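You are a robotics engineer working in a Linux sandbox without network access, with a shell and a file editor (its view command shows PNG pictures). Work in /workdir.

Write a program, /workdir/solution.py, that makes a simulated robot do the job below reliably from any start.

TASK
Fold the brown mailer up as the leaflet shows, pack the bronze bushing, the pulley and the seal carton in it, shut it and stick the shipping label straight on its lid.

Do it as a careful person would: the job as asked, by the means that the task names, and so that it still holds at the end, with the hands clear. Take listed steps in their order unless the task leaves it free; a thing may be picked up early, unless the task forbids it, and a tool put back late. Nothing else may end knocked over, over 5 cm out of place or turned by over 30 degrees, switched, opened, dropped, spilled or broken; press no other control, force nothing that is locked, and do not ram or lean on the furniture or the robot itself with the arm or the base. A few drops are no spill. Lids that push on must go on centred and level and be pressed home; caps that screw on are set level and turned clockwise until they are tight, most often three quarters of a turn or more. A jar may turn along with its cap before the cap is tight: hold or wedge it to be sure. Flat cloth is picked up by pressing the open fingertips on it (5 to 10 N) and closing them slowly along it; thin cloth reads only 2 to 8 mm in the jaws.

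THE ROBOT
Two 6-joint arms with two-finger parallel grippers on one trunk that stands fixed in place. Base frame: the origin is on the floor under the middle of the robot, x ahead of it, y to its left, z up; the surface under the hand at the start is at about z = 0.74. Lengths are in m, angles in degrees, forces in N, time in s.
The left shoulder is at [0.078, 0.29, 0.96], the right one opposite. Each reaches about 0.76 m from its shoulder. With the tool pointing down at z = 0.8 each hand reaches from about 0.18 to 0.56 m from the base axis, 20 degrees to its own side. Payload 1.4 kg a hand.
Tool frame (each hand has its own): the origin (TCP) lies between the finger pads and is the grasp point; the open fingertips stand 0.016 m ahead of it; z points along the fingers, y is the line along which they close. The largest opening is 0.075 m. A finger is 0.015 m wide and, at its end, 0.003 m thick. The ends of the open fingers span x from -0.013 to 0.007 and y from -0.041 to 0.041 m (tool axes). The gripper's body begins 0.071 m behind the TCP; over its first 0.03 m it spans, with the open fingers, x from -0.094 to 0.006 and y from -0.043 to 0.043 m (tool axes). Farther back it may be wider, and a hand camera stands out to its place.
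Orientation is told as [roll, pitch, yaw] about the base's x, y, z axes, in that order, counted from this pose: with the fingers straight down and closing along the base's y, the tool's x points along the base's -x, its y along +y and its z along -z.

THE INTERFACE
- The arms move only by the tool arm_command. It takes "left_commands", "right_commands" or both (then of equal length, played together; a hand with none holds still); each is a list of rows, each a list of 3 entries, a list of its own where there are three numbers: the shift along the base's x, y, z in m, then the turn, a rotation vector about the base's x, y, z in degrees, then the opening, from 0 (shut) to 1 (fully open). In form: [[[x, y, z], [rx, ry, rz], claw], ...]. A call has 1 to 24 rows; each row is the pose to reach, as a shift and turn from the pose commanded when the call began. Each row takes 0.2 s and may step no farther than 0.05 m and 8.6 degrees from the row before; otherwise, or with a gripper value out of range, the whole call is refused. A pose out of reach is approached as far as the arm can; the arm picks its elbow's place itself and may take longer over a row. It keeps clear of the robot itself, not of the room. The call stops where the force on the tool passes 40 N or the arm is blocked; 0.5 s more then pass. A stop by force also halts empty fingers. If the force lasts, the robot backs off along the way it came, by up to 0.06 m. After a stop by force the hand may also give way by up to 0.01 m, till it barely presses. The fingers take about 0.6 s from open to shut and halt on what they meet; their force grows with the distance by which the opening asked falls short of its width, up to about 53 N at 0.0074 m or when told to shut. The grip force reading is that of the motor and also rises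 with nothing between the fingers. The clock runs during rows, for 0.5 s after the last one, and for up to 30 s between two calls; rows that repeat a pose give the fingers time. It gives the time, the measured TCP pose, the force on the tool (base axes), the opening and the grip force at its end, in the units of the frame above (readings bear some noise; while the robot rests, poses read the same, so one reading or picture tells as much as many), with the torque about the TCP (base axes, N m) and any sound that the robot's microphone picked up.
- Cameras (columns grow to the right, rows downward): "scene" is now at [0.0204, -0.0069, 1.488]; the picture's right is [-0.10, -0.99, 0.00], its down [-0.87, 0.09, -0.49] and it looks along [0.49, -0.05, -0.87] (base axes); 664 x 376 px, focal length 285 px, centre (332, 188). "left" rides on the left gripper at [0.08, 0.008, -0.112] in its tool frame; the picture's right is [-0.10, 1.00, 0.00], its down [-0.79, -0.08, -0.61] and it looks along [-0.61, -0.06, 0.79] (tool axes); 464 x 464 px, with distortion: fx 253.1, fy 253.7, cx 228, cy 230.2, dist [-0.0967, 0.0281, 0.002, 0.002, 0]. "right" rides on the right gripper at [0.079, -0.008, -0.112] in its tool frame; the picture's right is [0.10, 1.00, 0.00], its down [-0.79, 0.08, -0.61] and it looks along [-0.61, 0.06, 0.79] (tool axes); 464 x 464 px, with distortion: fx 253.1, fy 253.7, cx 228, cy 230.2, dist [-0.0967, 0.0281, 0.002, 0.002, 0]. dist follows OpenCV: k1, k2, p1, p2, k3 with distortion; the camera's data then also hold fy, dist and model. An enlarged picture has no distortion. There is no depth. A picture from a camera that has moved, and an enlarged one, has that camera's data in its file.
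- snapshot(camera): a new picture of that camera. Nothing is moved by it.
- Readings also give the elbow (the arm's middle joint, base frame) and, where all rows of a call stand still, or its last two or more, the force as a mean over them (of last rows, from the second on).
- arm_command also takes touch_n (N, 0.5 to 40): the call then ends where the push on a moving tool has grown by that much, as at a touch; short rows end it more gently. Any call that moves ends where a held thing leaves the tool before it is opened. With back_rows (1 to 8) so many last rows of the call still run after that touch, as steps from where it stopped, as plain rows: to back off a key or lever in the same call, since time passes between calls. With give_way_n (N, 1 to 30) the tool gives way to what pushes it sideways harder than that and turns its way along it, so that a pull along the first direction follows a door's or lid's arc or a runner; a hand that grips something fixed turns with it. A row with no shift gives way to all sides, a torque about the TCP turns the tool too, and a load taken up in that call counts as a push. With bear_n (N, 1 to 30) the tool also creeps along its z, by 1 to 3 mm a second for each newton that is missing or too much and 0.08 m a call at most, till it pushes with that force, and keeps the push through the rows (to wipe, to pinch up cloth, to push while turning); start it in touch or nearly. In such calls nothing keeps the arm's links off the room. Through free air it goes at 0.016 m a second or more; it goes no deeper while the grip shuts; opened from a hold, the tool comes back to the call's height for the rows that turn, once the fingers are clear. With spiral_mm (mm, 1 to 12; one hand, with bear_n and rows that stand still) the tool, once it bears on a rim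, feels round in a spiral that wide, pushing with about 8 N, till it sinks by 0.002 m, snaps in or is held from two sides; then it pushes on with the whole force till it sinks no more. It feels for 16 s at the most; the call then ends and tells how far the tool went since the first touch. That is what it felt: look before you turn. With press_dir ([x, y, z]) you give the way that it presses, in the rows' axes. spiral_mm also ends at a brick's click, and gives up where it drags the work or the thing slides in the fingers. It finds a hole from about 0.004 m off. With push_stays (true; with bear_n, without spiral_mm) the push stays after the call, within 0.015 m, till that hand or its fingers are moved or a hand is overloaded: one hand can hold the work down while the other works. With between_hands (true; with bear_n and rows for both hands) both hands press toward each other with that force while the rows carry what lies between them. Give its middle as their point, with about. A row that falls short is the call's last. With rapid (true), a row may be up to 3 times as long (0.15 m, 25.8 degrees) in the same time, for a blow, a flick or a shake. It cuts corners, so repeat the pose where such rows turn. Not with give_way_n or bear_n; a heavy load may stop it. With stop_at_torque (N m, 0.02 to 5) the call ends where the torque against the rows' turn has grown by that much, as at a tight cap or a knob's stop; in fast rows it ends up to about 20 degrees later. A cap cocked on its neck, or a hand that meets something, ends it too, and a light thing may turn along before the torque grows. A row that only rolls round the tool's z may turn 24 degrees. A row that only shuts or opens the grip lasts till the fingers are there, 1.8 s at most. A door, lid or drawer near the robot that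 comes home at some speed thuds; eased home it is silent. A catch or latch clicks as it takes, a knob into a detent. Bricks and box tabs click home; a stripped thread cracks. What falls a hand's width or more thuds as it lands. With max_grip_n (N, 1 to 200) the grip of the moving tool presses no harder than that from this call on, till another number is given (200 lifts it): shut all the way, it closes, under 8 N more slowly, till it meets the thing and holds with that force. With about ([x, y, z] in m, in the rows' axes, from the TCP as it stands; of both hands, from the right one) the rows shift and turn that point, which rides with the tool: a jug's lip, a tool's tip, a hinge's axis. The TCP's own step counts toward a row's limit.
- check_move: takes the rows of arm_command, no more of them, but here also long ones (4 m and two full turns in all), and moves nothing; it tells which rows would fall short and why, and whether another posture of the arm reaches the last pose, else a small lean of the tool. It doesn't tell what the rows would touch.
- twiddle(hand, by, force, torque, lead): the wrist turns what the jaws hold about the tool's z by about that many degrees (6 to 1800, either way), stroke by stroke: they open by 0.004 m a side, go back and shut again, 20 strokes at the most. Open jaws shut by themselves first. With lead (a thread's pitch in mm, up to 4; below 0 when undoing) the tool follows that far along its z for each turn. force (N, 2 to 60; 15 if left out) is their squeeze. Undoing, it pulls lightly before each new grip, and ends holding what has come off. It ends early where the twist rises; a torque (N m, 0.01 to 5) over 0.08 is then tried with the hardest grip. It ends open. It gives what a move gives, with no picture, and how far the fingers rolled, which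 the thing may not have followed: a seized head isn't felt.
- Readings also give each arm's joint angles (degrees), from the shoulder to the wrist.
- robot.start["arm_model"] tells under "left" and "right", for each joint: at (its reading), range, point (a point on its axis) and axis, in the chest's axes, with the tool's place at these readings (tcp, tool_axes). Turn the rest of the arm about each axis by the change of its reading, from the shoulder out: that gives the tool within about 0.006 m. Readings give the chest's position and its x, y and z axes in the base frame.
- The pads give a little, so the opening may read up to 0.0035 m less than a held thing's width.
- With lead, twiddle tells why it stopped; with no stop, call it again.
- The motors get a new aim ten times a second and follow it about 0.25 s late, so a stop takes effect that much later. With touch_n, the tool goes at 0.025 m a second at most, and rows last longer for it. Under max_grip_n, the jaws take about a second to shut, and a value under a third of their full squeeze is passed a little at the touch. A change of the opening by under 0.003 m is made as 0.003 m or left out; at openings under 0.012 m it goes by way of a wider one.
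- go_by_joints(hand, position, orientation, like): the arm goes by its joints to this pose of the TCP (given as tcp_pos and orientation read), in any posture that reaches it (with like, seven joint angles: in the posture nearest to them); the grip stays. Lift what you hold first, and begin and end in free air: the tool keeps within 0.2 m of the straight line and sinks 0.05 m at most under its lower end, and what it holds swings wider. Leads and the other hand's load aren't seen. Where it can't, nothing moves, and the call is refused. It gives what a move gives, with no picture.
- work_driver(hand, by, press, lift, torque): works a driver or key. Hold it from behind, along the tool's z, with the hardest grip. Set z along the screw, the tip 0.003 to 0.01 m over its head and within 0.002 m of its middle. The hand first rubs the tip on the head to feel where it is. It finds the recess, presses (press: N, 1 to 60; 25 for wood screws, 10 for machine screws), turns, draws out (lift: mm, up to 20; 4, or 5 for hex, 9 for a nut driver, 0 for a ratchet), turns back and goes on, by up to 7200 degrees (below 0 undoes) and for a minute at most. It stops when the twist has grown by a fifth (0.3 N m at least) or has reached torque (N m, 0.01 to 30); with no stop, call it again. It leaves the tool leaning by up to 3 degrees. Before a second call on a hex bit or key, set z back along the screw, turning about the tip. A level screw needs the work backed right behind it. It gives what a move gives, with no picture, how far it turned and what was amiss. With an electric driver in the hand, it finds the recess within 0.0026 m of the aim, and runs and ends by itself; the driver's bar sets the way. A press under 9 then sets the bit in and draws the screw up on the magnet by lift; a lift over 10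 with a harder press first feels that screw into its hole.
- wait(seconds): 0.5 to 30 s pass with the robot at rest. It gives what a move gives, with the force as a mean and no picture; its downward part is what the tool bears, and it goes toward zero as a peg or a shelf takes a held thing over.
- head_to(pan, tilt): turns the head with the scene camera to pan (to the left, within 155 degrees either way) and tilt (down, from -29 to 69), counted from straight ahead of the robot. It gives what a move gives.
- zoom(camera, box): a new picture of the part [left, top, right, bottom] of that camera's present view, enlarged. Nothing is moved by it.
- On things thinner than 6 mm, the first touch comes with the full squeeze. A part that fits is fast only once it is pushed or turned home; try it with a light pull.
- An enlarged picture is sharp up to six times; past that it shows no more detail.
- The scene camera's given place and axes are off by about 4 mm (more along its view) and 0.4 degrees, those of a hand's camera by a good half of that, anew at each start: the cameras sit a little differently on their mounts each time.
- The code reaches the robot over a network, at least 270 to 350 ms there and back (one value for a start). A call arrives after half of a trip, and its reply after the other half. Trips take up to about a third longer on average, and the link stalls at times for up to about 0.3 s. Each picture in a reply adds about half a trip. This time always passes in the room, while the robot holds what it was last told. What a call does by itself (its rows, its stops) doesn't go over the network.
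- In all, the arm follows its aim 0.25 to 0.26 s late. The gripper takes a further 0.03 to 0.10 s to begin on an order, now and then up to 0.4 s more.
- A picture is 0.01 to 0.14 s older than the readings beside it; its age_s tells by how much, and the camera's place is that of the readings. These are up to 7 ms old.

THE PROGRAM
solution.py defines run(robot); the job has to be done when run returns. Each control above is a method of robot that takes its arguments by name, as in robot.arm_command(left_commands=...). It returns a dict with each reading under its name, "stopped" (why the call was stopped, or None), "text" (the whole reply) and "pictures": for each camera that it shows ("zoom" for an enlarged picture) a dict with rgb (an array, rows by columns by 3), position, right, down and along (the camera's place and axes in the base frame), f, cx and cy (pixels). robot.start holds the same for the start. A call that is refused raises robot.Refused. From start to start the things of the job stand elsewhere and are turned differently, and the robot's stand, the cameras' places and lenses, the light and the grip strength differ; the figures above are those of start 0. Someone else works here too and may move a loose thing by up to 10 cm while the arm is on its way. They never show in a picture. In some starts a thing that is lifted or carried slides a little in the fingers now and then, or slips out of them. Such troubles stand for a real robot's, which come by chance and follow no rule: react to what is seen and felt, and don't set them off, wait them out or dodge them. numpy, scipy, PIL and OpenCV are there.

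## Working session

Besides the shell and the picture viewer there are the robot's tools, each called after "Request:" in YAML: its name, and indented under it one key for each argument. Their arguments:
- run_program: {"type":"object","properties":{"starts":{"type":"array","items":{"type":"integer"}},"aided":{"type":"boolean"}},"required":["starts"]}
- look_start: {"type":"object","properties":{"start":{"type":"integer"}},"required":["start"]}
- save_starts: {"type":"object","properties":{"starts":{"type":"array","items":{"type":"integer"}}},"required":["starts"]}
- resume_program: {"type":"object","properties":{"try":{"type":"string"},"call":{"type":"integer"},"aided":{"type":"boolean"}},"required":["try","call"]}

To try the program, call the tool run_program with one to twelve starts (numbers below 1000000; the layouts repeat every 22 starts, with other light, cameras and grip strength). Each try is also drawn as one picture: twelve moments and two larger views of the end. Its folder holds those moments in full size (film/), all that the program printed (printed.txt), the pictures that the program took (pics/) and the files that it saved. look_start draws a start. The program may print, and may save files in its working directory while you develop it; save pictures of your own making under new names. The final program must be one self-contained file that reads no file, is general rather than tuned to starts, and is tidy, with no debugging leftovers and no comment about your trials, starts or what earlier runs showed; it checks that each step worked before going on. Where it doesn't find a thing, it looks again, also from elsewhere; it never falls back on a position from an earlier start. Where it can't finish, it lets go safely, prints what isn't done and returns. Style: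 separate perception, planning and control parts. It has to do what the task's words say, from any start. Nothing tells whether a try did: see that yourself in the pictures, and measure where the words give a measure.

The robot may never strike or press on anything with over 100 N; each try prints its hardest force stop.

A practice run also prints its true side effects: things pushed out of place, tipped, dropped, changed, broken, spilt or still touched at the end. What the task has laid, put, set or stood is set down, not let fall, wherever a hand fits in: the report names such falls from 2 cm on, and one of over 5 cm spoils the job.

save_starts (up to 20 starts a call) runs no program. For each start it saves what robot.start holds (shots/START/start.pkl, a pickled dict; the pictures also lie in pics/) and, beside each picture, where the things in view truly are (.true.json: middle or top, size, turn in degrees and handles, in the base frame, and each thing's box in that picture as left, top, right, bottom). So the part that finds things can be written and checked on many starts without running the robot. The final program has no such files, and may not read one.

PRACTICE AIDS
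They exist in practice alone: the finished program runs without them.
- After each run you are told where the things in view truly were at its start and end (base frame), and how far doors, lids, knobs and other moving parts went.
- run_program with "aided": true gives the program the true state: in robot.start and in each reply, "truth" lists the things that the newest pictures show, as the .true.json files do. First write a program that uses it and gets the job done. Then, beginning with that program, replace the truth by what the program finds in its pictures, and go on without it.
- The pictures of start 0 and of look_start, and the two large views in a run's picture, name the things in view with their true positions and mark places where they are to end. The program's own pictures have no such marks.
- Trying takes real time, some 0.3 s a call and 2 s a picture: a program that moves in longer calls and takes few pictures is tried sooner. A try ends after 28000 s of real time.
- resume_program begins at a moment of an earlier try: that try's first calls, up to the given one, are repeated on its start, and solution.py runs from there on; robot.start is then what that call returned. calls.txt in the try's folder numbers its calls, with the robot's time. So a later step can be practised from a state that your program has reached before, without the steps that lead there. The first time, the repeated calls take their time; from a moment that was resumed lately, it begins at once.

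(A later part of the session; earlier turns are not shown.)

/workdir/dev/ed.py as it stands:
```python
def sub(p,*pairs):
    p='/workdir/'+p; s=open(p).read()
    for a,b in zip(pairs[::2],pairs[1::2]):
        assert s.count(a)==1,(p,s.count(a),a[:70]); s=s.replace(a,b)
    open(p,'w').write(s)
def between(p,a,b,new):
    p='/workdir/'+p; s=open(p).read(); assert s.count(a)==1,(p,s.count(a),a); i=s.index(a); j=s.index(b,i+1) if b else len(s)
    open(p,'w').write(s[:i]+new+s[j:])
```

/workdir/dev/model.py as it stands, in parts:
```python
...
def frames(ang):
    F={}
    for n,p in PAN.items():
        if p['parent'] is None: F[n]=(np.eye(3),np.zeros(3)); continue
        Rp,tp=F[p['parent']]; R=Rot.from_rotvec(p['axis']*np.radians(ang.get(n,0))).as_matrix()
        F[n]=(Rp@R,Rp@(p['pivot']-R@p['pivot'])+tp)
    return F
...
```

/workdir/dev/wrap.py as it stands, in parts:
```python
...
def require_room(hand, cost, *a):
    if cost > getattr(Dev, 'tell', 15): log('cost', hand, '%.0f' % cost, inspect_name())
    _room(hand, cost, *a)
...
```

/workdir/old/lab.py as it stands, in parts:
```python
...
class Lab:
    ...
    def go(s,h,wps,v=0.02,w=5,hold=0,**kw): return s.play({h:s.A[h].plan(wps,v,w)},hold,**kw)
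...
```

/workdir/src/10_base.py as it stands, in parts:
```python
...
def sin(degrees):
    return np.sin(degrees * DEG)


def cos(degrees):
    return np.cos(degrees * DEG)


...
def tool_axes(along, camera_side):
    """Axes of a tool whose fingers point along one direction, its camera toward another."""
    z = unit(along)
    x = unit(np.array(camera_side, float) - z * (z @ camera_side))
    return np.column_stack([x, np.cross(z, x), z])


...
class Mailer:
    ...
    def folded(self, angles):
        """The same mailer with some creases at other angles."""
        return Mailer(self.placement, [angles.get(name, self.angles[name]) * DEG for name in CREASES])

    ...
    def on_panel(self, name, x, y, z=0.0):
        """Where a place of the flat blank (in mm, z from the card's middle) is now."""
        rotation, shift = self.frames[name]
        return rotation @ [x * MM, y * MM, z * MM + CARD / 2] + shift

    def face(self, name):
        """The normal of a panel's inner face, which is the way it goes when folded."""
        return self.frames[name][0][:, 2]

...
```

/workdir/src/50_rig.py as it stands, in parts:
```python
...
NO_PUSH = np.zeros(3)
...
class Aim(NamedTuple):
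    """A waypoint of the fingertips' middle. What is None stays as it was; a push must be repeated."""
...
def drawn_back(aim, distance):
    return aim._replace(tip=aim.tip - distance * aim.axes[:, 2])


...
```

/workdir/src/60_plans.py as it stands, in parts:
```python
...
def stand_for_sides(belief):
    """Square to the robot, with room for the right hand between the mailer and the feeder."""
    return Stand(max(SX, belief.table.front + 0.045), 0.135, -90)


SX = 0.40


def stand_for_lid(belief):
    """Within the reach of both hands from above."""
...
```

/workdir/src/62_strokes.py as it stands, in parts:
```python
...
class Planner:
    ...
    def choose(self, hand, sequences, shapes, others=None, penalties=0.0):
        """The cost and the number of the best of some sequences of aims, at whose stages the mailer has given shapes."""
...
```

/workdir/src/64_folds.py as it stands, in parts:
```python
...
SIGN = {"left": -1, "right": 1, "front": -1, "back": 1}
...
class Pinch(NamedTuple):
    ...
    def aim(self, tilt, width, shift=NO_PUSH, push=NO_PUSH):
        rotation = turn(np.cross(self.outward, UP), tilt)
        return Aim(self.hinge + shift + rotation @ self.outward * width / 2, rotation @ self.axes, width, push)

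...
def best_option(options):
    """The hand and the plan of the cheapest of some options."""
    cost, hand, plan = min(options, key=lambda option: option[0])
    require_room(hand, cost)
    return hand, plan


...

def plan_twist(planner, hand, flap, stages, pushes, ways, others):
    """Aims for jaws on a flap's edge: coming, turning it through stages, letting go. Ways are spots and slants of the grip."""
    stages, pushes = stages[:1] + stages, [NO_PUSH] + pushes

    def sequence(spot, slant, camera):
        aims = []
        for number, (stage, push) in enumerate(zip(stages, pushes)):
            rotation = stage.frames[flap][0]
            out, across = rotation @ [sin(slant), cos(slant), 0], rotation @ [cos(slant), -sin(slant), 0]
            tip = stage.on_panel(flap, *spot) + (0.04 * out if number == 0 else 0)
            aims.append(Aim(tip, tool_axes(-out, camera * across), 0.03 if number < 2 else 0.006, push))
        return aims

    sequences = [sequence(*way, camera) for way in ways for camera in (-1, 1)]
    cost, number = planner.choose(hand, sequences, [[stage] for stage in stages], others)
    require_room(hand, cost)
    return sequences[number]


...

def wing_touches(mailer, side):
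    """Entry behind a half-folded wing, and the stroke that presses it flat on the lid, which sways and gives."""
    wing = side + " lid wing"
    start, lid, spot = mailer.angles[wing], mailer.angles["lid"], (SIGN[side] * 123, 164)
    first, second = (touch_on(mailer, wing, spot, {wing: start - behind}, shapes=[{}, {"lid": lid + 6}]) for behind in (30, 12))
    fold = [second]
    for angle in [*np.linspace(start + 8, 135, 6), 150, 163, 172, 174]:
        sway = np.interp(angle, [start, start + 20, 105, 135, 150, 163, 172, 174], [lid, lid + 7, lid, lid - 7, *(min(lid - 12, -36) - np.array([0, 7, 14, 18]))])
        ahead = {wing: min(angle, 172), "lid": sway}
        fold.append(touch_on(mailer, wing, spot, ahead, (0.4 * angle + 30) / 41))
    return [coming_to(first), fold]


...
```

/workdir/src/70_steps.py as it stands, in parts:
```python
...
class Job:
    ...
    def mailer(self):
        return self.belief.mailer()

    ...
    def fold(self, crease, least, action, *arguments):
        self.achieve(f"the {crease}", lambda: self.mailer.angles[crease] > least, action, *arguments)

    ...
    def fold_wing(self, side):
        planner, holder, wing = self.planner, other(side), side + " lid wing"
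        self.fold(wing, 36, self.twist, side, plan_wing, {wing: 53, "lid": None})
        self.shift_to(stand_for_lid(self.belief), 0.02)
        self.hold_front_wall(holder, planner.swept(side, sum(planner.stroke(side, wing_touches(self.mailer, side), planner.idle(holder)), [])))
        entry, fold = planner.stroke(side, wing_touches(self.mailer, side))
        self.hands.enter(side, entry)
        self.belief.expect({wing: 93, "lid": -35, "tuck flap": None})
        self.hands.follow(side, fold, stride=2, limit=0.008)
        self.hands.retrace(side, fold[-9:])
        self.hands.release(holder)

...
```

```bash
cd /workdir && cat > tmp/e.py <<'EOF'
import sys; sys.path.insert(0,'dev')
from ed import *
between('src/64_folds.py','def plan_twist(','def wing_touches(','''def twisting(flap, stages, pushes, spot, slant, camera):
    """Aims for jaws on a flap's edge: coming, turning it through stages, letting go."""
    aims = []
    for stage, push in zip(stages, pushes):
        rotation = stage.frames[flap][0]
        out, across = rotation @ [sin(slant), cos(slant), 0], rotation @ [cos(slant), -sin(slant), 0]
        aims.append(Aim(stage.on_panel(flap, *spot), tool_axes(-out, camera * across), 0.006, push))
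    first = aims[0]._replace(width=0.03)
    return [drawn_back(first, 0.04), first, *aims[1:]]


def plan_tuck(planner, mailer, hand, others, top=138):
    """The twist that over-bends the tuck flap against the lid."""
    tuck, lid = mailer.angles["tuck flap"], mailer.angles["lid"]
    stages = [mailer.folded({"tuck flap": tuck + share * (top - tuck), "lid": lid + min(1, 1.3 * share) * (-72 - lid)})
              for share in np.linspace(0, 1, 9)]
    pushes = [-stage.face("lid") * 0.5 * min(number, 5) for number, stage in enumerate(stages)] + [NO_PUSH]
    stages.append(mailer.folded({"tuck flap": 71, "lid": lid - 3}))
    sequences = [twisting("tuck flap", stages, pushes, (SIGN[hand] * x, 247.8), SIGN[hand] * slant, camera)
                 for x, slant, camera in itertools.product((-15, 0, 20), (30, 38, 45, 52, 60), (-1, 1))]
    cost, number = planner.choose(hand, sequences, [[stage] for stage in stages[:1] + stages], others)
    require_room(hand, cost)
    return sequences[number]


def plan_wing(planner, mailer, side, others, top=82):
    """The twist that gives a wing its first fold; a finger that pushed on the flat wing would bend the lid instead."""
    wing, lid, options = side + " lid wing", mailer.angles["lid"], []
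    for lean in np.arange(min(lid, -12), -3, 7):
        stages = [mailer.folded({wing: angle, "lid": lean}) for angle in (*np.linspace(mailer.angles[wing], top, 7), 41)]
        sequences = []
        for slant, camera in itertools.product((40, 50, 60, 70, 80), (-1, 1)):
            spot = SIGN[side] * (130 - 17 * sin(slant)), 188 - 17 * cos(slant)
            aims = twisting(wing, stages, [NO_PUSH] * len(stages), spot, SIGN[side] * slant, camera)
            to_wing = mailer.on_panel(wing, *spot) - aims[1].tip
            sequences.append([aim._replace(tip=aim.tip + to_wing) for aim in aims[:2]] + aims[2:])
        cost, number = planner.choose(side, sequences, [[mailer]] * 2 + [[stage] for stage in stages[1:]], others)
        options.append((cost + ((lean - lid) / 8) ** 2, side, sequences[number]))
    return best_option(options)[1]


''')
sub('src/70_steps.py','self.fold(wing, 36, self.twist, side, plan_wing, {wing: 53, "lid": None})','self.fold(wing, 28, self.twist, side, plan_wing, {wing: 41, "lid": None})')
sub('src/60_plans.py','max(SX, belief','max(0.40, belief','''

SX = 0.40
''','')
EOF
python3 tmp/e.py && sed -n 95,108p src/60_plans.py && cat dev/dd.sh && cat dev/dry.py && (dev/dd.sh 5 & dev/dd.sh 8 & wait) ; tail -40 tmp/dry5.txt
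```

```text
    """Square to the robot, with room for the right hand between the mailer and the feeder."""
    return Stand(max(0.40, belief.table.front + 0.045), 0.135, -90)


def stand_for_lid(belief):
    """Within the reach of both hands from above."""
    return Stand(max(0.395, belief.table.front + 0.055), 0.03, -90)


TURNING_POINT = np.array([0.0, 0.035, 0.0])  # the middle of the flat blank's outline


def stands_along(corners, step=15.0):
    """Stands on the way through corners (x, y of the turning point, yaw), at most a step of yaw or 2 mm a degree apart."""
#!/bin/bash
# dev/dd.sh START [LAST] [python]: dry run from the end of the bearings
cd /workdir; d=$(ls -d runs/087_start$1 | tail -1); m=$(python3 -c "import pickle;print(list(pickle.load(open('$d/marks.pkl','rb')))[-1])")
OMP_NUM_THREADS=1 OPENBLAS_NUM_THREADS=1 timeout 560 python3 dev/dry.py $(basename $d) $m ${2:-8} "Dev.step=1;$3" > tmp/dry$1.txt 2>&1
"python3 dev/dry.py RUN MARK [LAST] [python] : runs the plans with an ideal robot and ideal card"
import sys,os; sys.path.insert(0,'/workdir/dev'); import mk,pickle,numpy as np
os.makedirs('/workdir/tmp/dry%d'%os.getpid(),exist_ok=True); os.chdir('/workdir/tmp/dry%d'%os.getpid())
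exec(compile(mk.source(sys.argv[3] if len(sys.argv)>3 else 8),'solution.py','exec'))
def log(*a): builtins.print('  '*Dev.depth+' '.join(map(str,a)),flush=True)
Dev.tell=float(os.environ.get('TELL',8))
class R:
    start=pickle.load(open('/workdir/shots/5/start.pkl','rb')); Refused=KeyError
job=Dev.job=Job(R()); restore_state(job,mk.blob(*sys.argv[1:3])[1]); B=job.belief
def play(s,rows,hold=0,may_slip=0,**o):
    n=max(map(len,rows.values())); gap=1; mar=99; low=9; body=9
    for k in range(n):
        for h,r in rows.items(): a=s.arms[h]; a.row=r[min(k,len(r)-1)]; a.joints=a.row.wanted; a.width=max(a.row.width,getattr(Dev,'held',{}).get(h,0)); mar=min(mar,a.chain.margin(a.joints))
        L={h:a.balls() for h,a in s.arms.items()}
        gap=min(gap,gap_between(*L.values())); low=min([low]+[(L[h][66:,2]-L[h][66:,3]).min()-TABLE_Z for h in rows]); body=min([body]+[room_to_body(s.arms[h].chain.balls(s.arms[h].row.command,s.arms[h].width)[:-12]).min() for h in rows])
    Dev.n+=1
    if gap<0.022 or mar<4 or low<0.008 or body<-0.006: log('!',[f.name for f in traceback.extract_stack()[-5:-1]],list(rows),'gap %.0f margin %.0f low %.0f body %.0f'%(gap*1e3,mar,low*1e3,body*1e3))
    return {}
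Rig.play=play; Rig.settle=Rig.turn_head=Rig.wait=Rig.resync=lambda *a,**k:None
def look(s,**k): B.trust(B.mean[:22].copy(),.01,3,2); B.seen=B.mean[:22].copy()
def glance(s): B.seen[:6]=B.mean[:6]
Eyes.look,Eyes.glance=look,glance
Eyes.find=lambda s,n:B.things[n]; Eyes.sight_from=lambda s,h,n,*a:B.things[n]
Eyes.spot=lambda s,n,near,reach=.05:Sighting(near,job.mailer.yaw,float(reach>.04))
_grip=Hands.grip
def grip(s,h,f,width=0.0,push=NO_PUSH):
    t=job.planner.target; Dev.held={h:Dev.cw-.002 if t in PARTS else .058 if width else 0}; job.rig.clicks+=1; return _grip(s,h,f,width,push)
_pc=plan_carry
def plan_carry(*a):
    c=_pc(*a); Dev.cw=c.width; return c
_open=Hands.open
def open_(s,*a): Dev.held={}; _open(s,*a)
Hands.grip,Hands.open=grip,open_
if len(sys.argv)>4: exec(sys.argv[4])
t=time.time()
for Dev.step,(name,step) in list(enumerate(job.steps()))[Dev.step:LAST+1]:
    log('#%d == %s (%.0f s)'%(Dev.n,name,time.time()-t)); step()
log('ok',Dev.n,'%.0f s'%(time.time()-t))
  cost left 11 hold<held_stroke
  ! ['roll', 'follow', 'move', 'move_together'] ['right'] gap 20 margin 40 low 97 body 59
  ! ['roll', 'follow', 'move', 'move_together'] ['right'] gap 22 margin 44 low 87 body 58
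#285 > the left side wall
  #285 > the left inner wall
    pinch left [-163.  -28.] z [0.0, 0.34, -0.94] tilt 36 cost 5.8
  cost right 19 hold<held_stroke
  ! ['roll', 'follow', 'move', 'move_together'] ['left'] gap 19 margin 53 low 97 body 60
#317 == folding the tuck flap and the wings (49 s)
#317 > the tuck flap
  #317 > shifting the mailer
    plan left z [0.0, 0.0, -1.0] x [-1.0, 0.0, 0.0] cost 0.0
  cost right 8 plan_wall_hold<hold_front_wall
#345 > the left lid wing
  #345 > the left lid wing
    cost left 9 best_option<best_option
    plan left z [0.87, -0.08, -0.49] x [-0.5, -0.1, -0.9] cost 8.7
    cost left 9 best_option<best_option
    plan left z [0.87, -0.08, -0.49] x [-0.5, -0.1, -0.9] cost 8.7
#385 > the right lid wing
  #385 > the right lid wing
    plan right z [-0.87, -0.12, -0.49] x [0.5, -0.2, -0.8] cost 7.9
    plan right z [-0.87, -0.12, -0.49] x [0.5, -0.2, -0.8] cost 7.9
#425 == packing the parts (59 s)
#425 > packing the seal carton
  carry lean 12 cost 4.3
#440 > packing the pulley
  cost left 22 best_option<best_option
  carry lean 20 cost 22.3
#455 > packing the bronze bushing
  carry lean 0 cost 3.2
#470 == shutting the lid (62 s)
#470 > the lid
  plan left z [0.34, 0.16, -0.93] x [-0.9, 0.1, -0.3] cost 2.2
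#496 == sticking the label on (63 s)
#496 > taking the label
  label (10, np.int64(52), 1) take lean 46 cost 1.0
! ['label', 'lay_label', 'move', 'move_together'] ['right'] gap 21 margin 37 low 86 body -1
! ['let_go', 'withdraw', 'move', 'move_together'] ['left'] gap 21 margin 21 low 141 body 137
ok 537 64 s
```

```bash
cd /workdir && tail -3 tmp/dry8.txt && cat dev/mk.py | head -40 && cat dev/lg.sh && python3 dev/mk.py 8 090_start8 519 && ls runs | tail -8
```

```text
! ['label', 'lay_label', 'move', 'move_together'] ['right'] gap 21 margin 37 low 86 body 1
! ['let_go', 'withdraw', 'move', 'move_together'] ['left'] gap 21 margin 21 low 141 body 147
ok 568 64 s
"python3 dev/mk.py LAST_STEP [RUN MARK] : builds a logging solution.py;  python3 dev/mk.py final : the plain program"
import sys,glob,pickle
def plain(): return ''.join(open(f).read() for f in sorted(glob.glob('/workdir/src/*.py')))
def source(last): return plain()+open('/workdir/dev/wrap.py').read()+'LAST=%s\n'%last
def blob(run,mark):
    d=(glob.glob('/workdir/runs/%s'%run)+glob.glob('/workdir/runs/%s_*'%run))[0]; return d,pickle.load(open(d+'/marks.pkl','rb'))[mark]
if __name__=='__main__':
    s=plain() if sys.argv[1]=='final' else source(sys.argv[1])
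    if len(sys.argv)>2:
        d,b=blob(*sys.argv[2:4]); s+='\nRESUME='+repr(b)+'\n'; print(d.split('/')[-1],'call',sys.argv[3])
    if len(sys.argv)>4: s+=open(sys.argv[4]).read()
    compile(s,'solution.py','exec'); open('/workdir/solution.py','w').write(s)
#!/bin/bash
# dev/lg.sh RUN START [FROM] [TO]: condensed log
cd /workdir; grep -v "stops so far': [^,]*}$\|stops so far': '[^']*'}$" runs/$1_start$2/log.txt | awk -v a=${3:-0} -v b=${4:-9999} '{ if (match($0,/#[0-9]+/)) n=substr($0,RSTART+1,RLENGTH-1)+0; if (n>=a && n<=b) print }' | grep -v "glance p[0-9]* [0-9]*s ([-0-9,]*) d([-0-9]*,[-0-9]*,-*[01]) *$\|spot .* q0\.[789]\|hand .* q0\.[789]\|carry lean\|plan left z .-*0.0, -*0.0" | cut -c1-${W:-200}
090_start8 call 519
088_start5
088_start6
088_start8
089_start5
090_start10
090_start5
090_start6
090_start8
```

Request:
resume_program:
  try: "090_start8"
  call: 519
  aided: true

```text
start 8: the program ran to its end; ended at 1710 s after 230 calls; force stops 1, the hardest at 61 N; side effects: none; picture: runs/091_start8/film.png
truly, at the start (base frame, m): brown mailer middle [0.4, 0.042, 0.741], turned -87.0 degrees; bronze bushing middle [0.482, 0.263, 0.749], turned 91.0 degrees; brown mailer inside top [0.404, 0.042, 0.743], turned -87.0 degrees; pulley middle [0.33, 0.369, 0.748], turned -67.0 degrees; seal carton middle [0.436, 0.342, 0.748], turned 1.0 degrees; shipping label middle [0.414, -0.281, 0.815], turned -88.0 degrees; brown mailer left inner wall middle [0.388, 0.235, 0.741], turned to -0.0 degrees (shut 90.0, open 0.0); brown mailer left wall top middle [0.39, 0.201, 0.741], turned to -0.0 degrees (shut 90.0, open 0.0); brown mailer left front ear middle [0.312, 0.149, 0.741], turned to -0.0 degrees (shut 90.0, open 0.0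); brown mailer left outer wall middle [0.392, 0.166, 0.741], turned to -0.0 degrees (shut 90.0, open 0.0); brown mailer right front ear middle [0.325, -0.076, 0.741], turned to -0.0 degrees (shut 90.0, open 0.0); brown mailer front wall middle [0.317, 0.037, 0.741], turned to 0.0 degrees (shut 90.0, open 0.0); brown mailer right outer wall middle [0.407, -0.083, 0.741], turned to -0.0 degrees (shut 90.0, open 0.0); brown mailer left back ear middle [0.475, 0.159, 0.741], turned to 0.0 degrees (shut 90.0, open 0.0); brown mailer right wall top middle [0.409, -0.118, 0.741], turned to -0.0 degrees (shut 90.0, open 0.0); brown mailer right inner wall middle [0.411, -0.152, 0.741], turned to -0.0 degrees (shut 90.0, open 0.0)
truly, at the end (base frame, m): brown mailer middle [0.384, 0.028, 0.741], turned -91.0 degrees; bronze bushing middle [0.493, 0.591, 0.749], turned 134.0 degrees; brown mailer inside top [0.388, 0.028, 0.743], turned -91.0 degrees; pulley middle [0.4, -0.023, 0.751], turned -155.0 degrees; seal carton middle [0.377, 0.036, 0.751], turned 177.0 degrees; shipping label middle [0.414, -0.281, 0.815], turned -88.0 degrees; label feeder middle [0.461, -0.28, 0.777], turned -88.0 degrees; brown mailer left wall top middle [0.386, 0.118, 0.805], turned to 81.8 degrees (shut 90.0, open 0.0); brown mailer left outer wall middle [0.386, 0.122, 0.773], turned to 89.6 degrees (shut 90.0, open 0.0)
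truly, parts that move: brown mailer left inner wall turns from 90 (shut) to 0 (open) degrees: -0 at the start, -0.3 to 111.2 on the way, 97.5 at the end; brown mailer left wall top turns from 90 (shut) to 0 (open) degrees: -0 at the start, -3.5 to 98.2 on the way, 81.8 at the end; brown mailer left front ear turns from 90 (shut) to 0 (open) degrees: -0 at the start, -78.9 to 172 on the way, 89.5 at the end; brown mailer left outer wall turns from 90 (shut) to 0 (open) degrees: -0 at the start, -0.8 to 90.6 on the way, 89.6 at the end; brown mailer right front ear turns from 90 (shut) to 0 (open) degrees: -0 at the start, -78.9 to 172 on the way, 89.5 at the end; brown mailer front wall turns from 90 (shut) to 0 (open) degrees: 0 at the start, 0 to 161.6 on the way, 89.2 at the end; brown mailer right outer wall turns from 90 (shut) to 0 (open) degrees: -0 at the start, -1 to 90.8 on the way, 89.6 at the end; brown mailer left back ear turns from 90 (shut) to 0 (open) degrees: 0 at the start, -60.9 to 172 on the way, 89.5 at the end
```

```bash
cd /workdir && dev/lg.sh 091 8 | head -120; cat runs/091_start8/printed.txt | tail
```

```text
#519 == folding the tuck flap and the wings (0 s)
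#519 > the left lid wing
  #519 > the left lid wing
    plan left z [0.87, -0.05, -0.5] x [-0.5, -0.1, -0.9] cost 8.0
    #529 glance p1 1s (392,32,-90 tilt 1) d(2,-0,-1)  
    plan left z [0.87, -0.05, -0.5] x [-0.5, -0.1, -0.9] cost 8.1
  #546 look p2 2s (393,32,-91) d(2,-3,0) bw=90 fw=90 lbe=90 lfe=90 lI=98 lW=41 lO=90 lT=82 l=-21 rbe=90 rfe=90 rI=98 rO=90 rT=82 tf=73 ERR lI-7 lT+7 rI-6 rT+7
#576 look p5 2s (386,30,-91) d(3,-2,-1) lW=98 l=-28 ERR lI-7 lT+7 rI-6 rT+7
#576 > the right lid wing
  #576 > the right lid wing
    plan right z [-0.87, -0.18, -0.47] x [0.5, -0.3, -0.8] cost 2.2
    plan right z [-0.87, -0.18, -0.47] x [0.5, -0.3, -0.8] cost 2.2
  #601 look p8 2s (388,30,-91) d(3,-2,-0) l=-20 rW=41 ERR lI-6 lT+7 rI-6 rT+7
#629 look p11 2s (389,30,-91) d(3,-2,0) l=-29 rW=97 ERR lI-6 lT+7 rI-6 rT+7
#629 == packing the parts (390 s)
#629 > packing the seal carton
  #632 hand seal carton p13 (345,535,-72) q0.54 true (343,534,748,-71) tilt 0
  #649 spot seal carton p15 (389,35,-2) q0.61 true (381,37,751,178) tilt 0
#650 look p16 2s (389,30,-91) d(4,-2,0)  ERR lI-6 lT+7 rI-6 rT+7
#650 > packing the pulley
  cost left 28 best_option<best_option
#672 look p21 2s (384,28,-91) d(3,-2,-0) rW=86 ERR lI-6 lT+7 rI-7 rT+7
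#672 > packing the bronze bushing
  cost left 48 best_option<best_option
!! Trouble with packing the bronze bushing: the bronze bushing is not square in the grip
#691 look p24 2s (384,28,-91) d(3,-2,-0)  ERR lI-6 lT+7 rI-7 rT+7
#691 > packing the bronze bushing
  cost left 48 best_option<best_option
!! Trouble with packing the bronze bushing: the bronze bushing is not square in the grip
#709 look p27 2s (384,28,-91) d(3,-2,-0)  ERR lI-6 lT+7 rI-7 rT+7
#709 > packing the bronze bushing
  cost left 48 best_option<best_option
!! Trouble with packing the bronze bushing: the bronze bushing is not square in the grip
#729 look p30 2s (384,28,-91) d(3,-2,-0)  ERR lI-6 lT+7 rI-7 rT+7
#729 > packing the bronze bushing
  cost left 48 best_option<best_option
!! Trouble with packing the bronze bushing: the bronze bushing is not square in the grip
#749 look p33 2s (384,28,-91) d(3,-2,-0)  ERR lI-6 lT+7 rI-7 rT+7
FAILED packing the bronze bushing did not come right
calls 749 real 594 s
```

View /workdir/runs/091_start8/film.png

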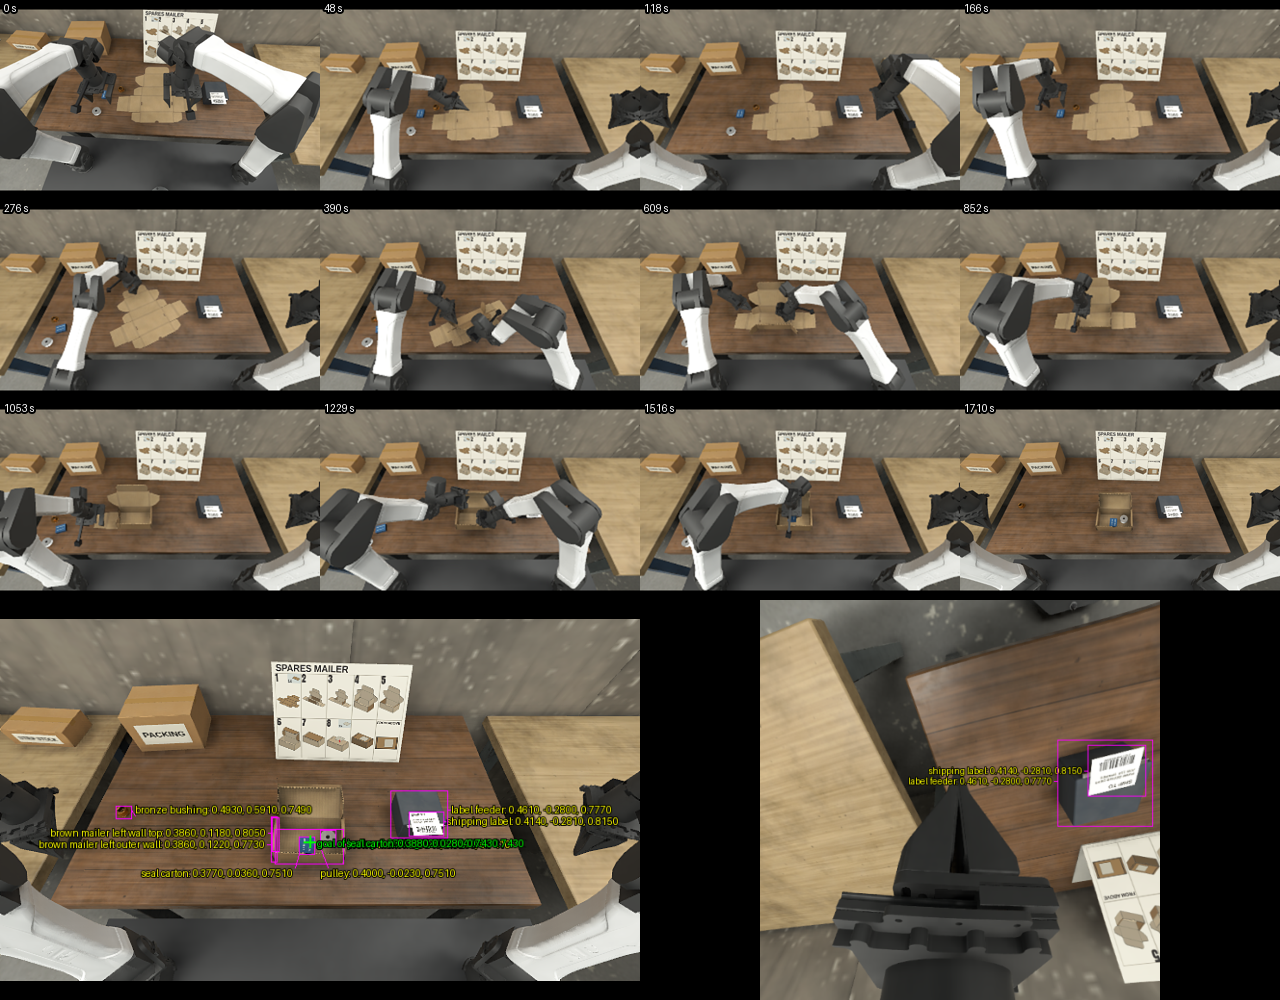

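```bash
cd /workdir && cat dev/tr.sh; awk '/#672 > packing/,/#709 look/' runs/091_start8/log.txt | cut -c1-220; dev/tr.sh 091 8 630 692 | cut -c1-200
```

```text
#!/bin/bash
# dev/tr.sh RUN START FROM TO: trace
cd /workdir; awk -F'#' -v a=$3 -v b=$4 '$2+0>=a && $2+0<=b' runs/$1_start$2/trace.txt | cut -c1-${W:-170}
#672 > packing the bronze bushing
  #673 spot bronze bushing p22 (405,594,-44) q0.94 true (401,595,749,127) tilt 0
  cost left 48 best_option<best_option
  carry lean 44 cost 48.1
  #675 hand bronze bushing p23 (396,597,-66) q0.82 true (401,595,749,127) tilt 0
!! Trouble with packing the bronze bushing: the bronze bushing is not square in the grip
#691 look p24 2s (384,28,-91) d(3,-2,-0)  ERR lI-6 lT+7 rI-7 rT+7
#691 > packing the bronze bushing
  #692 spot bronze bushing p25 (446,589,-50) q0.96 true (442,591,749,154) tilt 0
  cost left 48 best_option<best_option
  carry lean 44 cost 48.0
  #694 hand bronze bushing p26 (438,592,-77) q0.83 true (442,591,749,154) tilt 0
!! Trouble with packing the bronze bushing: the bronze bushing is not square in the grip
#709 look p27 2s (384,28,-91) d(3,-2,-0)  ERR lI-6 lT+7 rI-7 rT+7
#631 l [-483 -46 79] lag[1 2 1] F[-1 0 2] w75  
#633 l [-501 -58 27] lag[-1 4 3] F[1 1 1] w75  
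#634 l [-508 -57 15] lag[-0 0 1] F[-1 1 1] w75  
#635 l [-507 -58 3] lag[-2 2 -2] F[1 -2 8] w75  
#636 l [-507 -59 3] lag[1 1 1] F[-1 3 -0] w75  
#637 l [-507 -58 4] lag[1 -0 0] F[-1 2 -0] w39  
#638 l [-507 -58 37] lag[-1 2 2] F[-1 2 -2] w39  
#639 l [-8 -25 104] lag[3 2 3] F[-3 -3 -0] w39  
#641 l [-6 -22 78] lag[2 3 4] F[1 0 1] w39  
#642 l [-7 -19 65] lag[2 3 3] F[0 -1 2] w39  
#643 l [-4 -16 65] lag[-1 -1 2] F[1 0 2] w39  
#644 l [-8 -9 13] lag[3 3 4] F[0 -0 2] w39  
#645 l [-7 -7 8] lag[2 1 -0] F[-0 0 4] w39  
#646 l [-6 -6 8] lag[1 1 -0] F[-0 -1 3] w48  
#647 l [-7 -23 105] lag[2 -1 2] F[-0 0 -2] w48  
#648 l [-471 -142 218] lag[1 2 2] F[-2 2 1] w0  
#652 l [-506 -139 69] lag[-1 -1 2] F[-0 2 -0] w74  
#654 l [-543 -137 27] lag[-2 2 2] F[2 -1 1] w74  
#655 l [-553 -133 18] lag[-1 1 0] F[3 -1 1] w74  
#656 l [-551 -135 5] lag[-3 3 -2] F[6 -1 13] w74  
#657 l [-551 -136 5] lag[-0 0 1] F[-1 4 -0] w74  
#658 l [-551 -137 6] lag[0 2 0] F[-1 1 1] w43  
#659 l [-551 -136 37] lag[-3 3 4] F[0 0 -2] w43  
#661 l [23 -22 104] lag[4 6 5] F[0 0 0] w43  
#663 l [27 -13 76] lag[6 4 7] F[-1 -0 1] w43  
#664 l [33 -8 65] lag[3 3 4] F[-2 -1 -0] w43  
#665 l [36 -4 69] lag[-0 -1 0] F[-2 -2 0] w43  
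#666 l [49 9 17] lag[1 3 2] F[-2 -3 0] w43 (388,30,-91) 
#667 l [52 14 13] lag[-2 -2 -4] F[-2 -0 4] w43  rW=88
#668 l [52 14 11] lag[-2 -3 -3] F[-2 -1 3] w51 (386,28,-91) rW=86
#669 l [27 -15 109] lag[0 -2 -1] F[1 3 -1] w52 (384,28,-91) 
#670 l [-470 -139 219] lag[1 -2 1] F[1 -3 -1] w0  
#674 l [-568 -46 62] lag[1 0 2] F[-0 -0 2] w75  
#676 l [-570 -14 27] lag[-0 4 3] F[2 -3 1] w75  
#677 l [-571 -2 18] lag[1 2 1] F[2 -3 2] w75  
#678 l [-573 2 20] lag[3 -1 -1] F[2 -2 2] w75  
#679 l [-570 1 19] lag[-1 -0 -1] F[2 -1 2] w75  
#680 l [-570 -0 5] lag[-1 1 -1] F[0 -3 6] w74  
#681 l [-569 -1 5] lag[-0 1 1] F[-2 -0 0] w75  
#682 l [-569 -1 5] lag[-1 1 1] F[-3 1 -1] w0  
#683 l [-569 1 6] lag[-0 -1 0] F[-2 1 -1] w15  
#684 l [-569 -42 63] lag[1 0 1] F[-2 2 -1] w15  
#685 l [-472 -139 218] lag[1 0 2] F[-0 -0 -1] w0  
#688 r [536 -119 219] lag[-7 6 1] F[2 -1 0] w0  
```

```bash
cd /workdir && cat dev/wrap.py
```

```text
# ---------------------------------------------------------------- development wrapper
import pickle, time, traceback, builtins
np.set_printoptions(suppress=True, precision=1, linewidth=220)
_log = open('log.txt', 'w')
def log(*a): builtins.print('  ' * Dev.depth + ' '.join(map(str, a)), file=_log, flush=True)
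def print(*a): log('!!', *a)
SHORT = lambda k: ''.join(w[0] for w in k.replace('brown mailer ', '').replace('lid wing','Wing').replace('wall top','Top').replace('outer wall','Outer').replace('inner wall','Inner').split())
class Dev:
    n = 0; truth = {}; now = {}; marks = {}; views = []; job = None; last = None; npic = 0; depth = 0; step = 0; shown = {}; trace = True; keep = True
_trace = open('trace.txt', 'w')
class Proxy:
    def __init__(s, robot): s._r = robot; s.start = robot.start; s.Refused = robot.Refused; s.note(robot.start)
    def note(s, r):
        Dev.last = r
        for t in r.get('truth') or []:
            Dev.truth[t['name']] = t
            if 'now' in t: Dev.now[t['name'].replace('brown mailer ', '')] = t['now']
    def __getattr__(s, name):
        def call(**kw):
            try: r = getattr(s._r, name)(**kw)
            except s.Refused as e: log('#%d REFUSED' % Dev.n, str(e)[:200]); raise
            Dev.n += 1; s.note(r)
            ex = {k: v for k, v in r.items() if not k.startswith(('left_', 'right_', 'chest', 'head', 'truth', 'pict', 'text', 'time', 'left joints', 'right joints', 'stopped in', 'stops so far')) and v is not None and v != ''}
            if ex: log('#%d EXTRA' % Dev.n, str(ex)[:260])
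            return r
        return call
def viewdata(v, rgb=True): return (v.name, {k: x for k, x in v.picture.items() if rgb or k != 'rgb'}, v.joints, v.widths)
def plain(b):
    d = dict(b.__dict__); d['colours'] = {k: tuple(v) for k, v in d['colours'].items()}; d['things'] = {k: tuple(v) for k, v in d['things'].items()}
    t = d['table']; d['table'] = t and (t.front, t.back, (t.bare > .9)); return d
def unplain(b, d):
    b.__dict__.update(d); b.colours = {k: Colours(*v) for k, v in d['colours'].items()}; b.things = {k: Sighting(*v) for k, v in d['things'].items()}
    if d['table']: b.table = Table.__new__(Table); b.table.front, b.table.back, b.table.bare = d['table']
    return b
def snapshot_state(job):
    ov = job.eyes.overview
    import zlib
    return zlib.compress(pickle.dumps(dict(n=Dev.n, step=Dev.step, truth=Dev.truth, belief=plain(job.belief), rows={h: tuple(a.row) for h, a in job.rig.arms.items()},
        reads={h: (a.joints, a.width) for h, a in job.rig.arms.items()}, overview=ov and viewdata(ov, False), label=job.label_grip, gripping=job.hands.gripping)))
def restore_state(job, blob):
    import zlib
    d = pickle.loads(zlib.decompress(blob)); Dev.n = d['n']; Dev.step = d['step']; Dev.truth = {**d['truth'], **Dev.truth}; unplain(job.belief, d['belief']); job.label_grip = d['label']; job.hands.gripping = d['gripping']
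    for h, a in job.rig.arms.items(): a.row = Row(*d['rows'][h]); a.joints, a.width = d['reads'][h]
    if d['overview']:
        n, p, j, w = d['overview']; job.eyes.overview = View(n, dict(p, rgb=np.zeros((376, 664, 3), np.uint8)), j, w)
def mark(): Dev.marks[str(Dev.n)] = snapshot_state(Dev.job)
def changed():
    c = {SHORT(k): round(v) for k, v in sorted(Dev.now.items()) if abs(v - Dev.shown.get(k, 0)) > 2.5}
    Dev.shown.update({k: v for k, v in Dev.now.items() if SHORT(k) in c}); return ' '.join('%s=%d' % kv for kv in c.items())
def where():
    m = Dev.truth.get('brown mailer'); return '(%.0f,%.0f,%.0f%s)' % (m['centre'][0] * 1e3, m['centre'][1] * 1e3, m['yaw'], ' tilt %s' % m['tilt'] if m['tilt'] else '') if m else ''
def wrapped(cls, name, after, before=None):
    f = getattr(cls, name)
    def g(s, *a, **k):
        t = time.time(); x = before and before(s, *a, **k)
        r = f(s, *a, **k); after(s, r, a, time.time() - t); return r
    setattr(cls, name, g)
_play = Rig.play
def play(s, rows, hold=0, may_slip=0, **o):
    try: return _play(s, rows, hold, may_slip, **o)
    finally:
        M = Dev.job.mailer; out = []
        for h in rows:
            a = s.arms[h]; p = a.pose()[0]; f = lambda v: '[%.0f %.0f %.0f]' % tuple(v)
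            out.append('%s %s lag%s F%s w%.0f' % (h[0], f(M.axes.T @ (p - M.origin) * 1e3), f(M.axes.T @ (a.aim().tip - p) * 1e3), f(M.axes.T @ a.force), a.width * 1e3))
        last = getattr(Dev, 'traced', {}); c = {k: v for k, v in Dev.now.items() if abs(v - last.get(k, 0)) > 1.5}; Dev.traced = {**last, **c}
        w = where(); builtins.print('#%d' % Dev.n, ' | '.join(out), w if w != getattr(Dev, 'w', '') else '', ' '.join('%s=%.0f' % (SHORT(k), v) for k, v in sorted(c.items())), file=_trace, flush=True); Dev.w = w
Rig.play = play
def _view(s, v, a, t):
    Dev.npic += 1
    if Dev.keep:
        n, p, j, w = viewdata(v); Dev.views.append(dict(view=(n, dict(p, rgb=cv2.imencode('.png', p['rgb'])[1]), j, w), n=Dev.n, prior=pickle.dumps(dict(plain(Dev.job.belief), table=None)), truth=Dev.last.get('truth'), now=dict(Dev.now)))
wrapped(Rig, 'view', _view)
def _look(tag):
    def after(s, r, a, t):
        M = s.belief.mailer(); m = Dev.truth.get('brown mailer')
        err = ' '.join('%s%+.0f' % (SHORT(k), M.angles[k] - v) for k, v in sorted(Dev.now.items()) if k in M.angles and abs(M.angles[k] - v) > 5) if tag == 'look' else ''
        log('#%d %s p%d %.0fs' % (Dev.n, tag, Dev.npic - 1, t), where(), 'd(%.0f,%.0f,%.0f)' % (*(M.origin[:2] - m['centre'][:2]) * 1e3, wrap(M.yaw - m['yaw'])) if m else '(%.0f,%.0f,%.0f) %s' % (*M.origin[:2] * 1e3, M.yaw, {SHORT(k): round(v) for k, v in M.angles.items() if k in s.belief.springy}), changed() if tag == 'look' else '', 'ERR ' + err if err else '')
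    return after
wrapped(Eyes, 'look', _look('look')); wrapped(Eyes, 'glance', _look('glance'))
def _thing(name, r, tag):
    t = Dev.truth.get(name)
    log('#%d %s %s p%d' % (Dev.n, tag, name, Dev.npic - 1), 'NONE' if r is None else '(%.0f,%.0f,%.0f) q%.2f' % (*r.place[:2] * 1e3, r.yaw, r.quality), 'true (%.0f,%.0f,%.0f,%.0f) tilt %s' % (*np.array(t['centre']) * 1e3, t['yaw'], t['tilt']) if t else '')
wrapped(Eyes, 'spot', lambda s, r, a, t: _thing(a[0], r, 'spot')); wrapped(Eyes, 'sight_from', lambda s, r, a, t: _thing(a[1], r, 'hand'))
wrapped(Eyes, 'calibrate_with', lambda s, r, a, t: r is None and log('#%d calibration view unfit' % Dev.n))
wrapped(Eyes, 'find_flat_blank', lambda s, r, a, t: log('table %.3f %.3f' % (s.belief.table.front, s.belief.table.back), where()))
_room = require_room
def require_room(hand, cost, *a):
    if cost > getattr(Dev, 'tell', 15): log('cost', hand, '%.0f' % cost, inspect_name())
    _room(hand, cost, *a)
_best = best_option
def best_option(options):
    hand, plan = _best(options); a = plan if isinstance(plan, (Pinch, Carry)) else None
    M = Dev.job.mailer; cost = min(o[0] for o in options)
    if isinstance(plan, Pinch): log('pinch', hand, np.round((plan.hinge - M.origin) @ M.axes * 1e3)[:2], 'z', np.round(plan.axes[:, 2] @ M.axes, 2).tolist(), 'tilt', plan.tilt, 'cost %.1f' % cost)
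    elif isinstance(plan, Carry): log('carry lean %.0f cost %.1f' % (np.degrees(np.arccos(-plan.take.axes[2, 2])), cost))
    elif isinstance(plan, tuple): log('label', plan[1], 'take lean %.0f' % np.degrees(np.arccos(-plan[0].axes[2, 2])), 'cost %.1f' % cost)
    else: log('plan', hand, 'z', np.round(plan[0].axes[:, 2] @ M.axes, 2).tolist(), 'x', np.round(plan[0].axes[:, 0] @ M.axes, 1).tolist(), 'cost %.1f' % cost)
    return hand, plan
def inspect_name(): return '<'.join(f.name for f in traceback.extract_stack()[-3:-5:-1])
_achieve = Job.achieve
def achieve(s, goal, done, action, *arguments, **k):
    def act(*a):
        mark()
        log('#%d > %s' % (Dev.n, goal)); builtins.print('>', goal, file=_trace); Dev.depth += 1
        try: action(*a)
        finally: Dev.depth -= 1
    _achieve(s, goal, done, act, *arguments, **k)
Job.achieve = achieve
def run(robot):
    if 'left_tcp_pos' not in robot.start: robot.start.update({k: v for k, v in pickle.load(open('/workdir/shots/0/start.pkl', 'rb')).items() if k != 'truth'})
    job = Dev.job = Job(Proxy(robot)); t = time.time()
    if 'RESUME' in globals(): restore_state(job, RESUME)
    try:
        if 'experiment' in globals() and experiment(job): return
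        for Dev.step, (name, step) in list(enumerate(job.steps()))[Dev.step:LAST + 1]:
            mark(); log('#%d == %s (%.0f s)' % (Dev.n, name, time.time() - t)); step()
        log('FINISHED'); mark()
    except Failure as e: Dev.depth = 0; log('FAILED', e)
    except Exception: Dev.depth = 0; log('CRASH', traceback.format_exc()[-900:])
    finally:
        pickle.dump(Dev.views, open('views.pkl', 'wb')); pickle.dump(Dev.marks, open('marks.pkl', 'wb')); log('calls', Dev.n, 'real %.0f s' % (time.time() - t))
```

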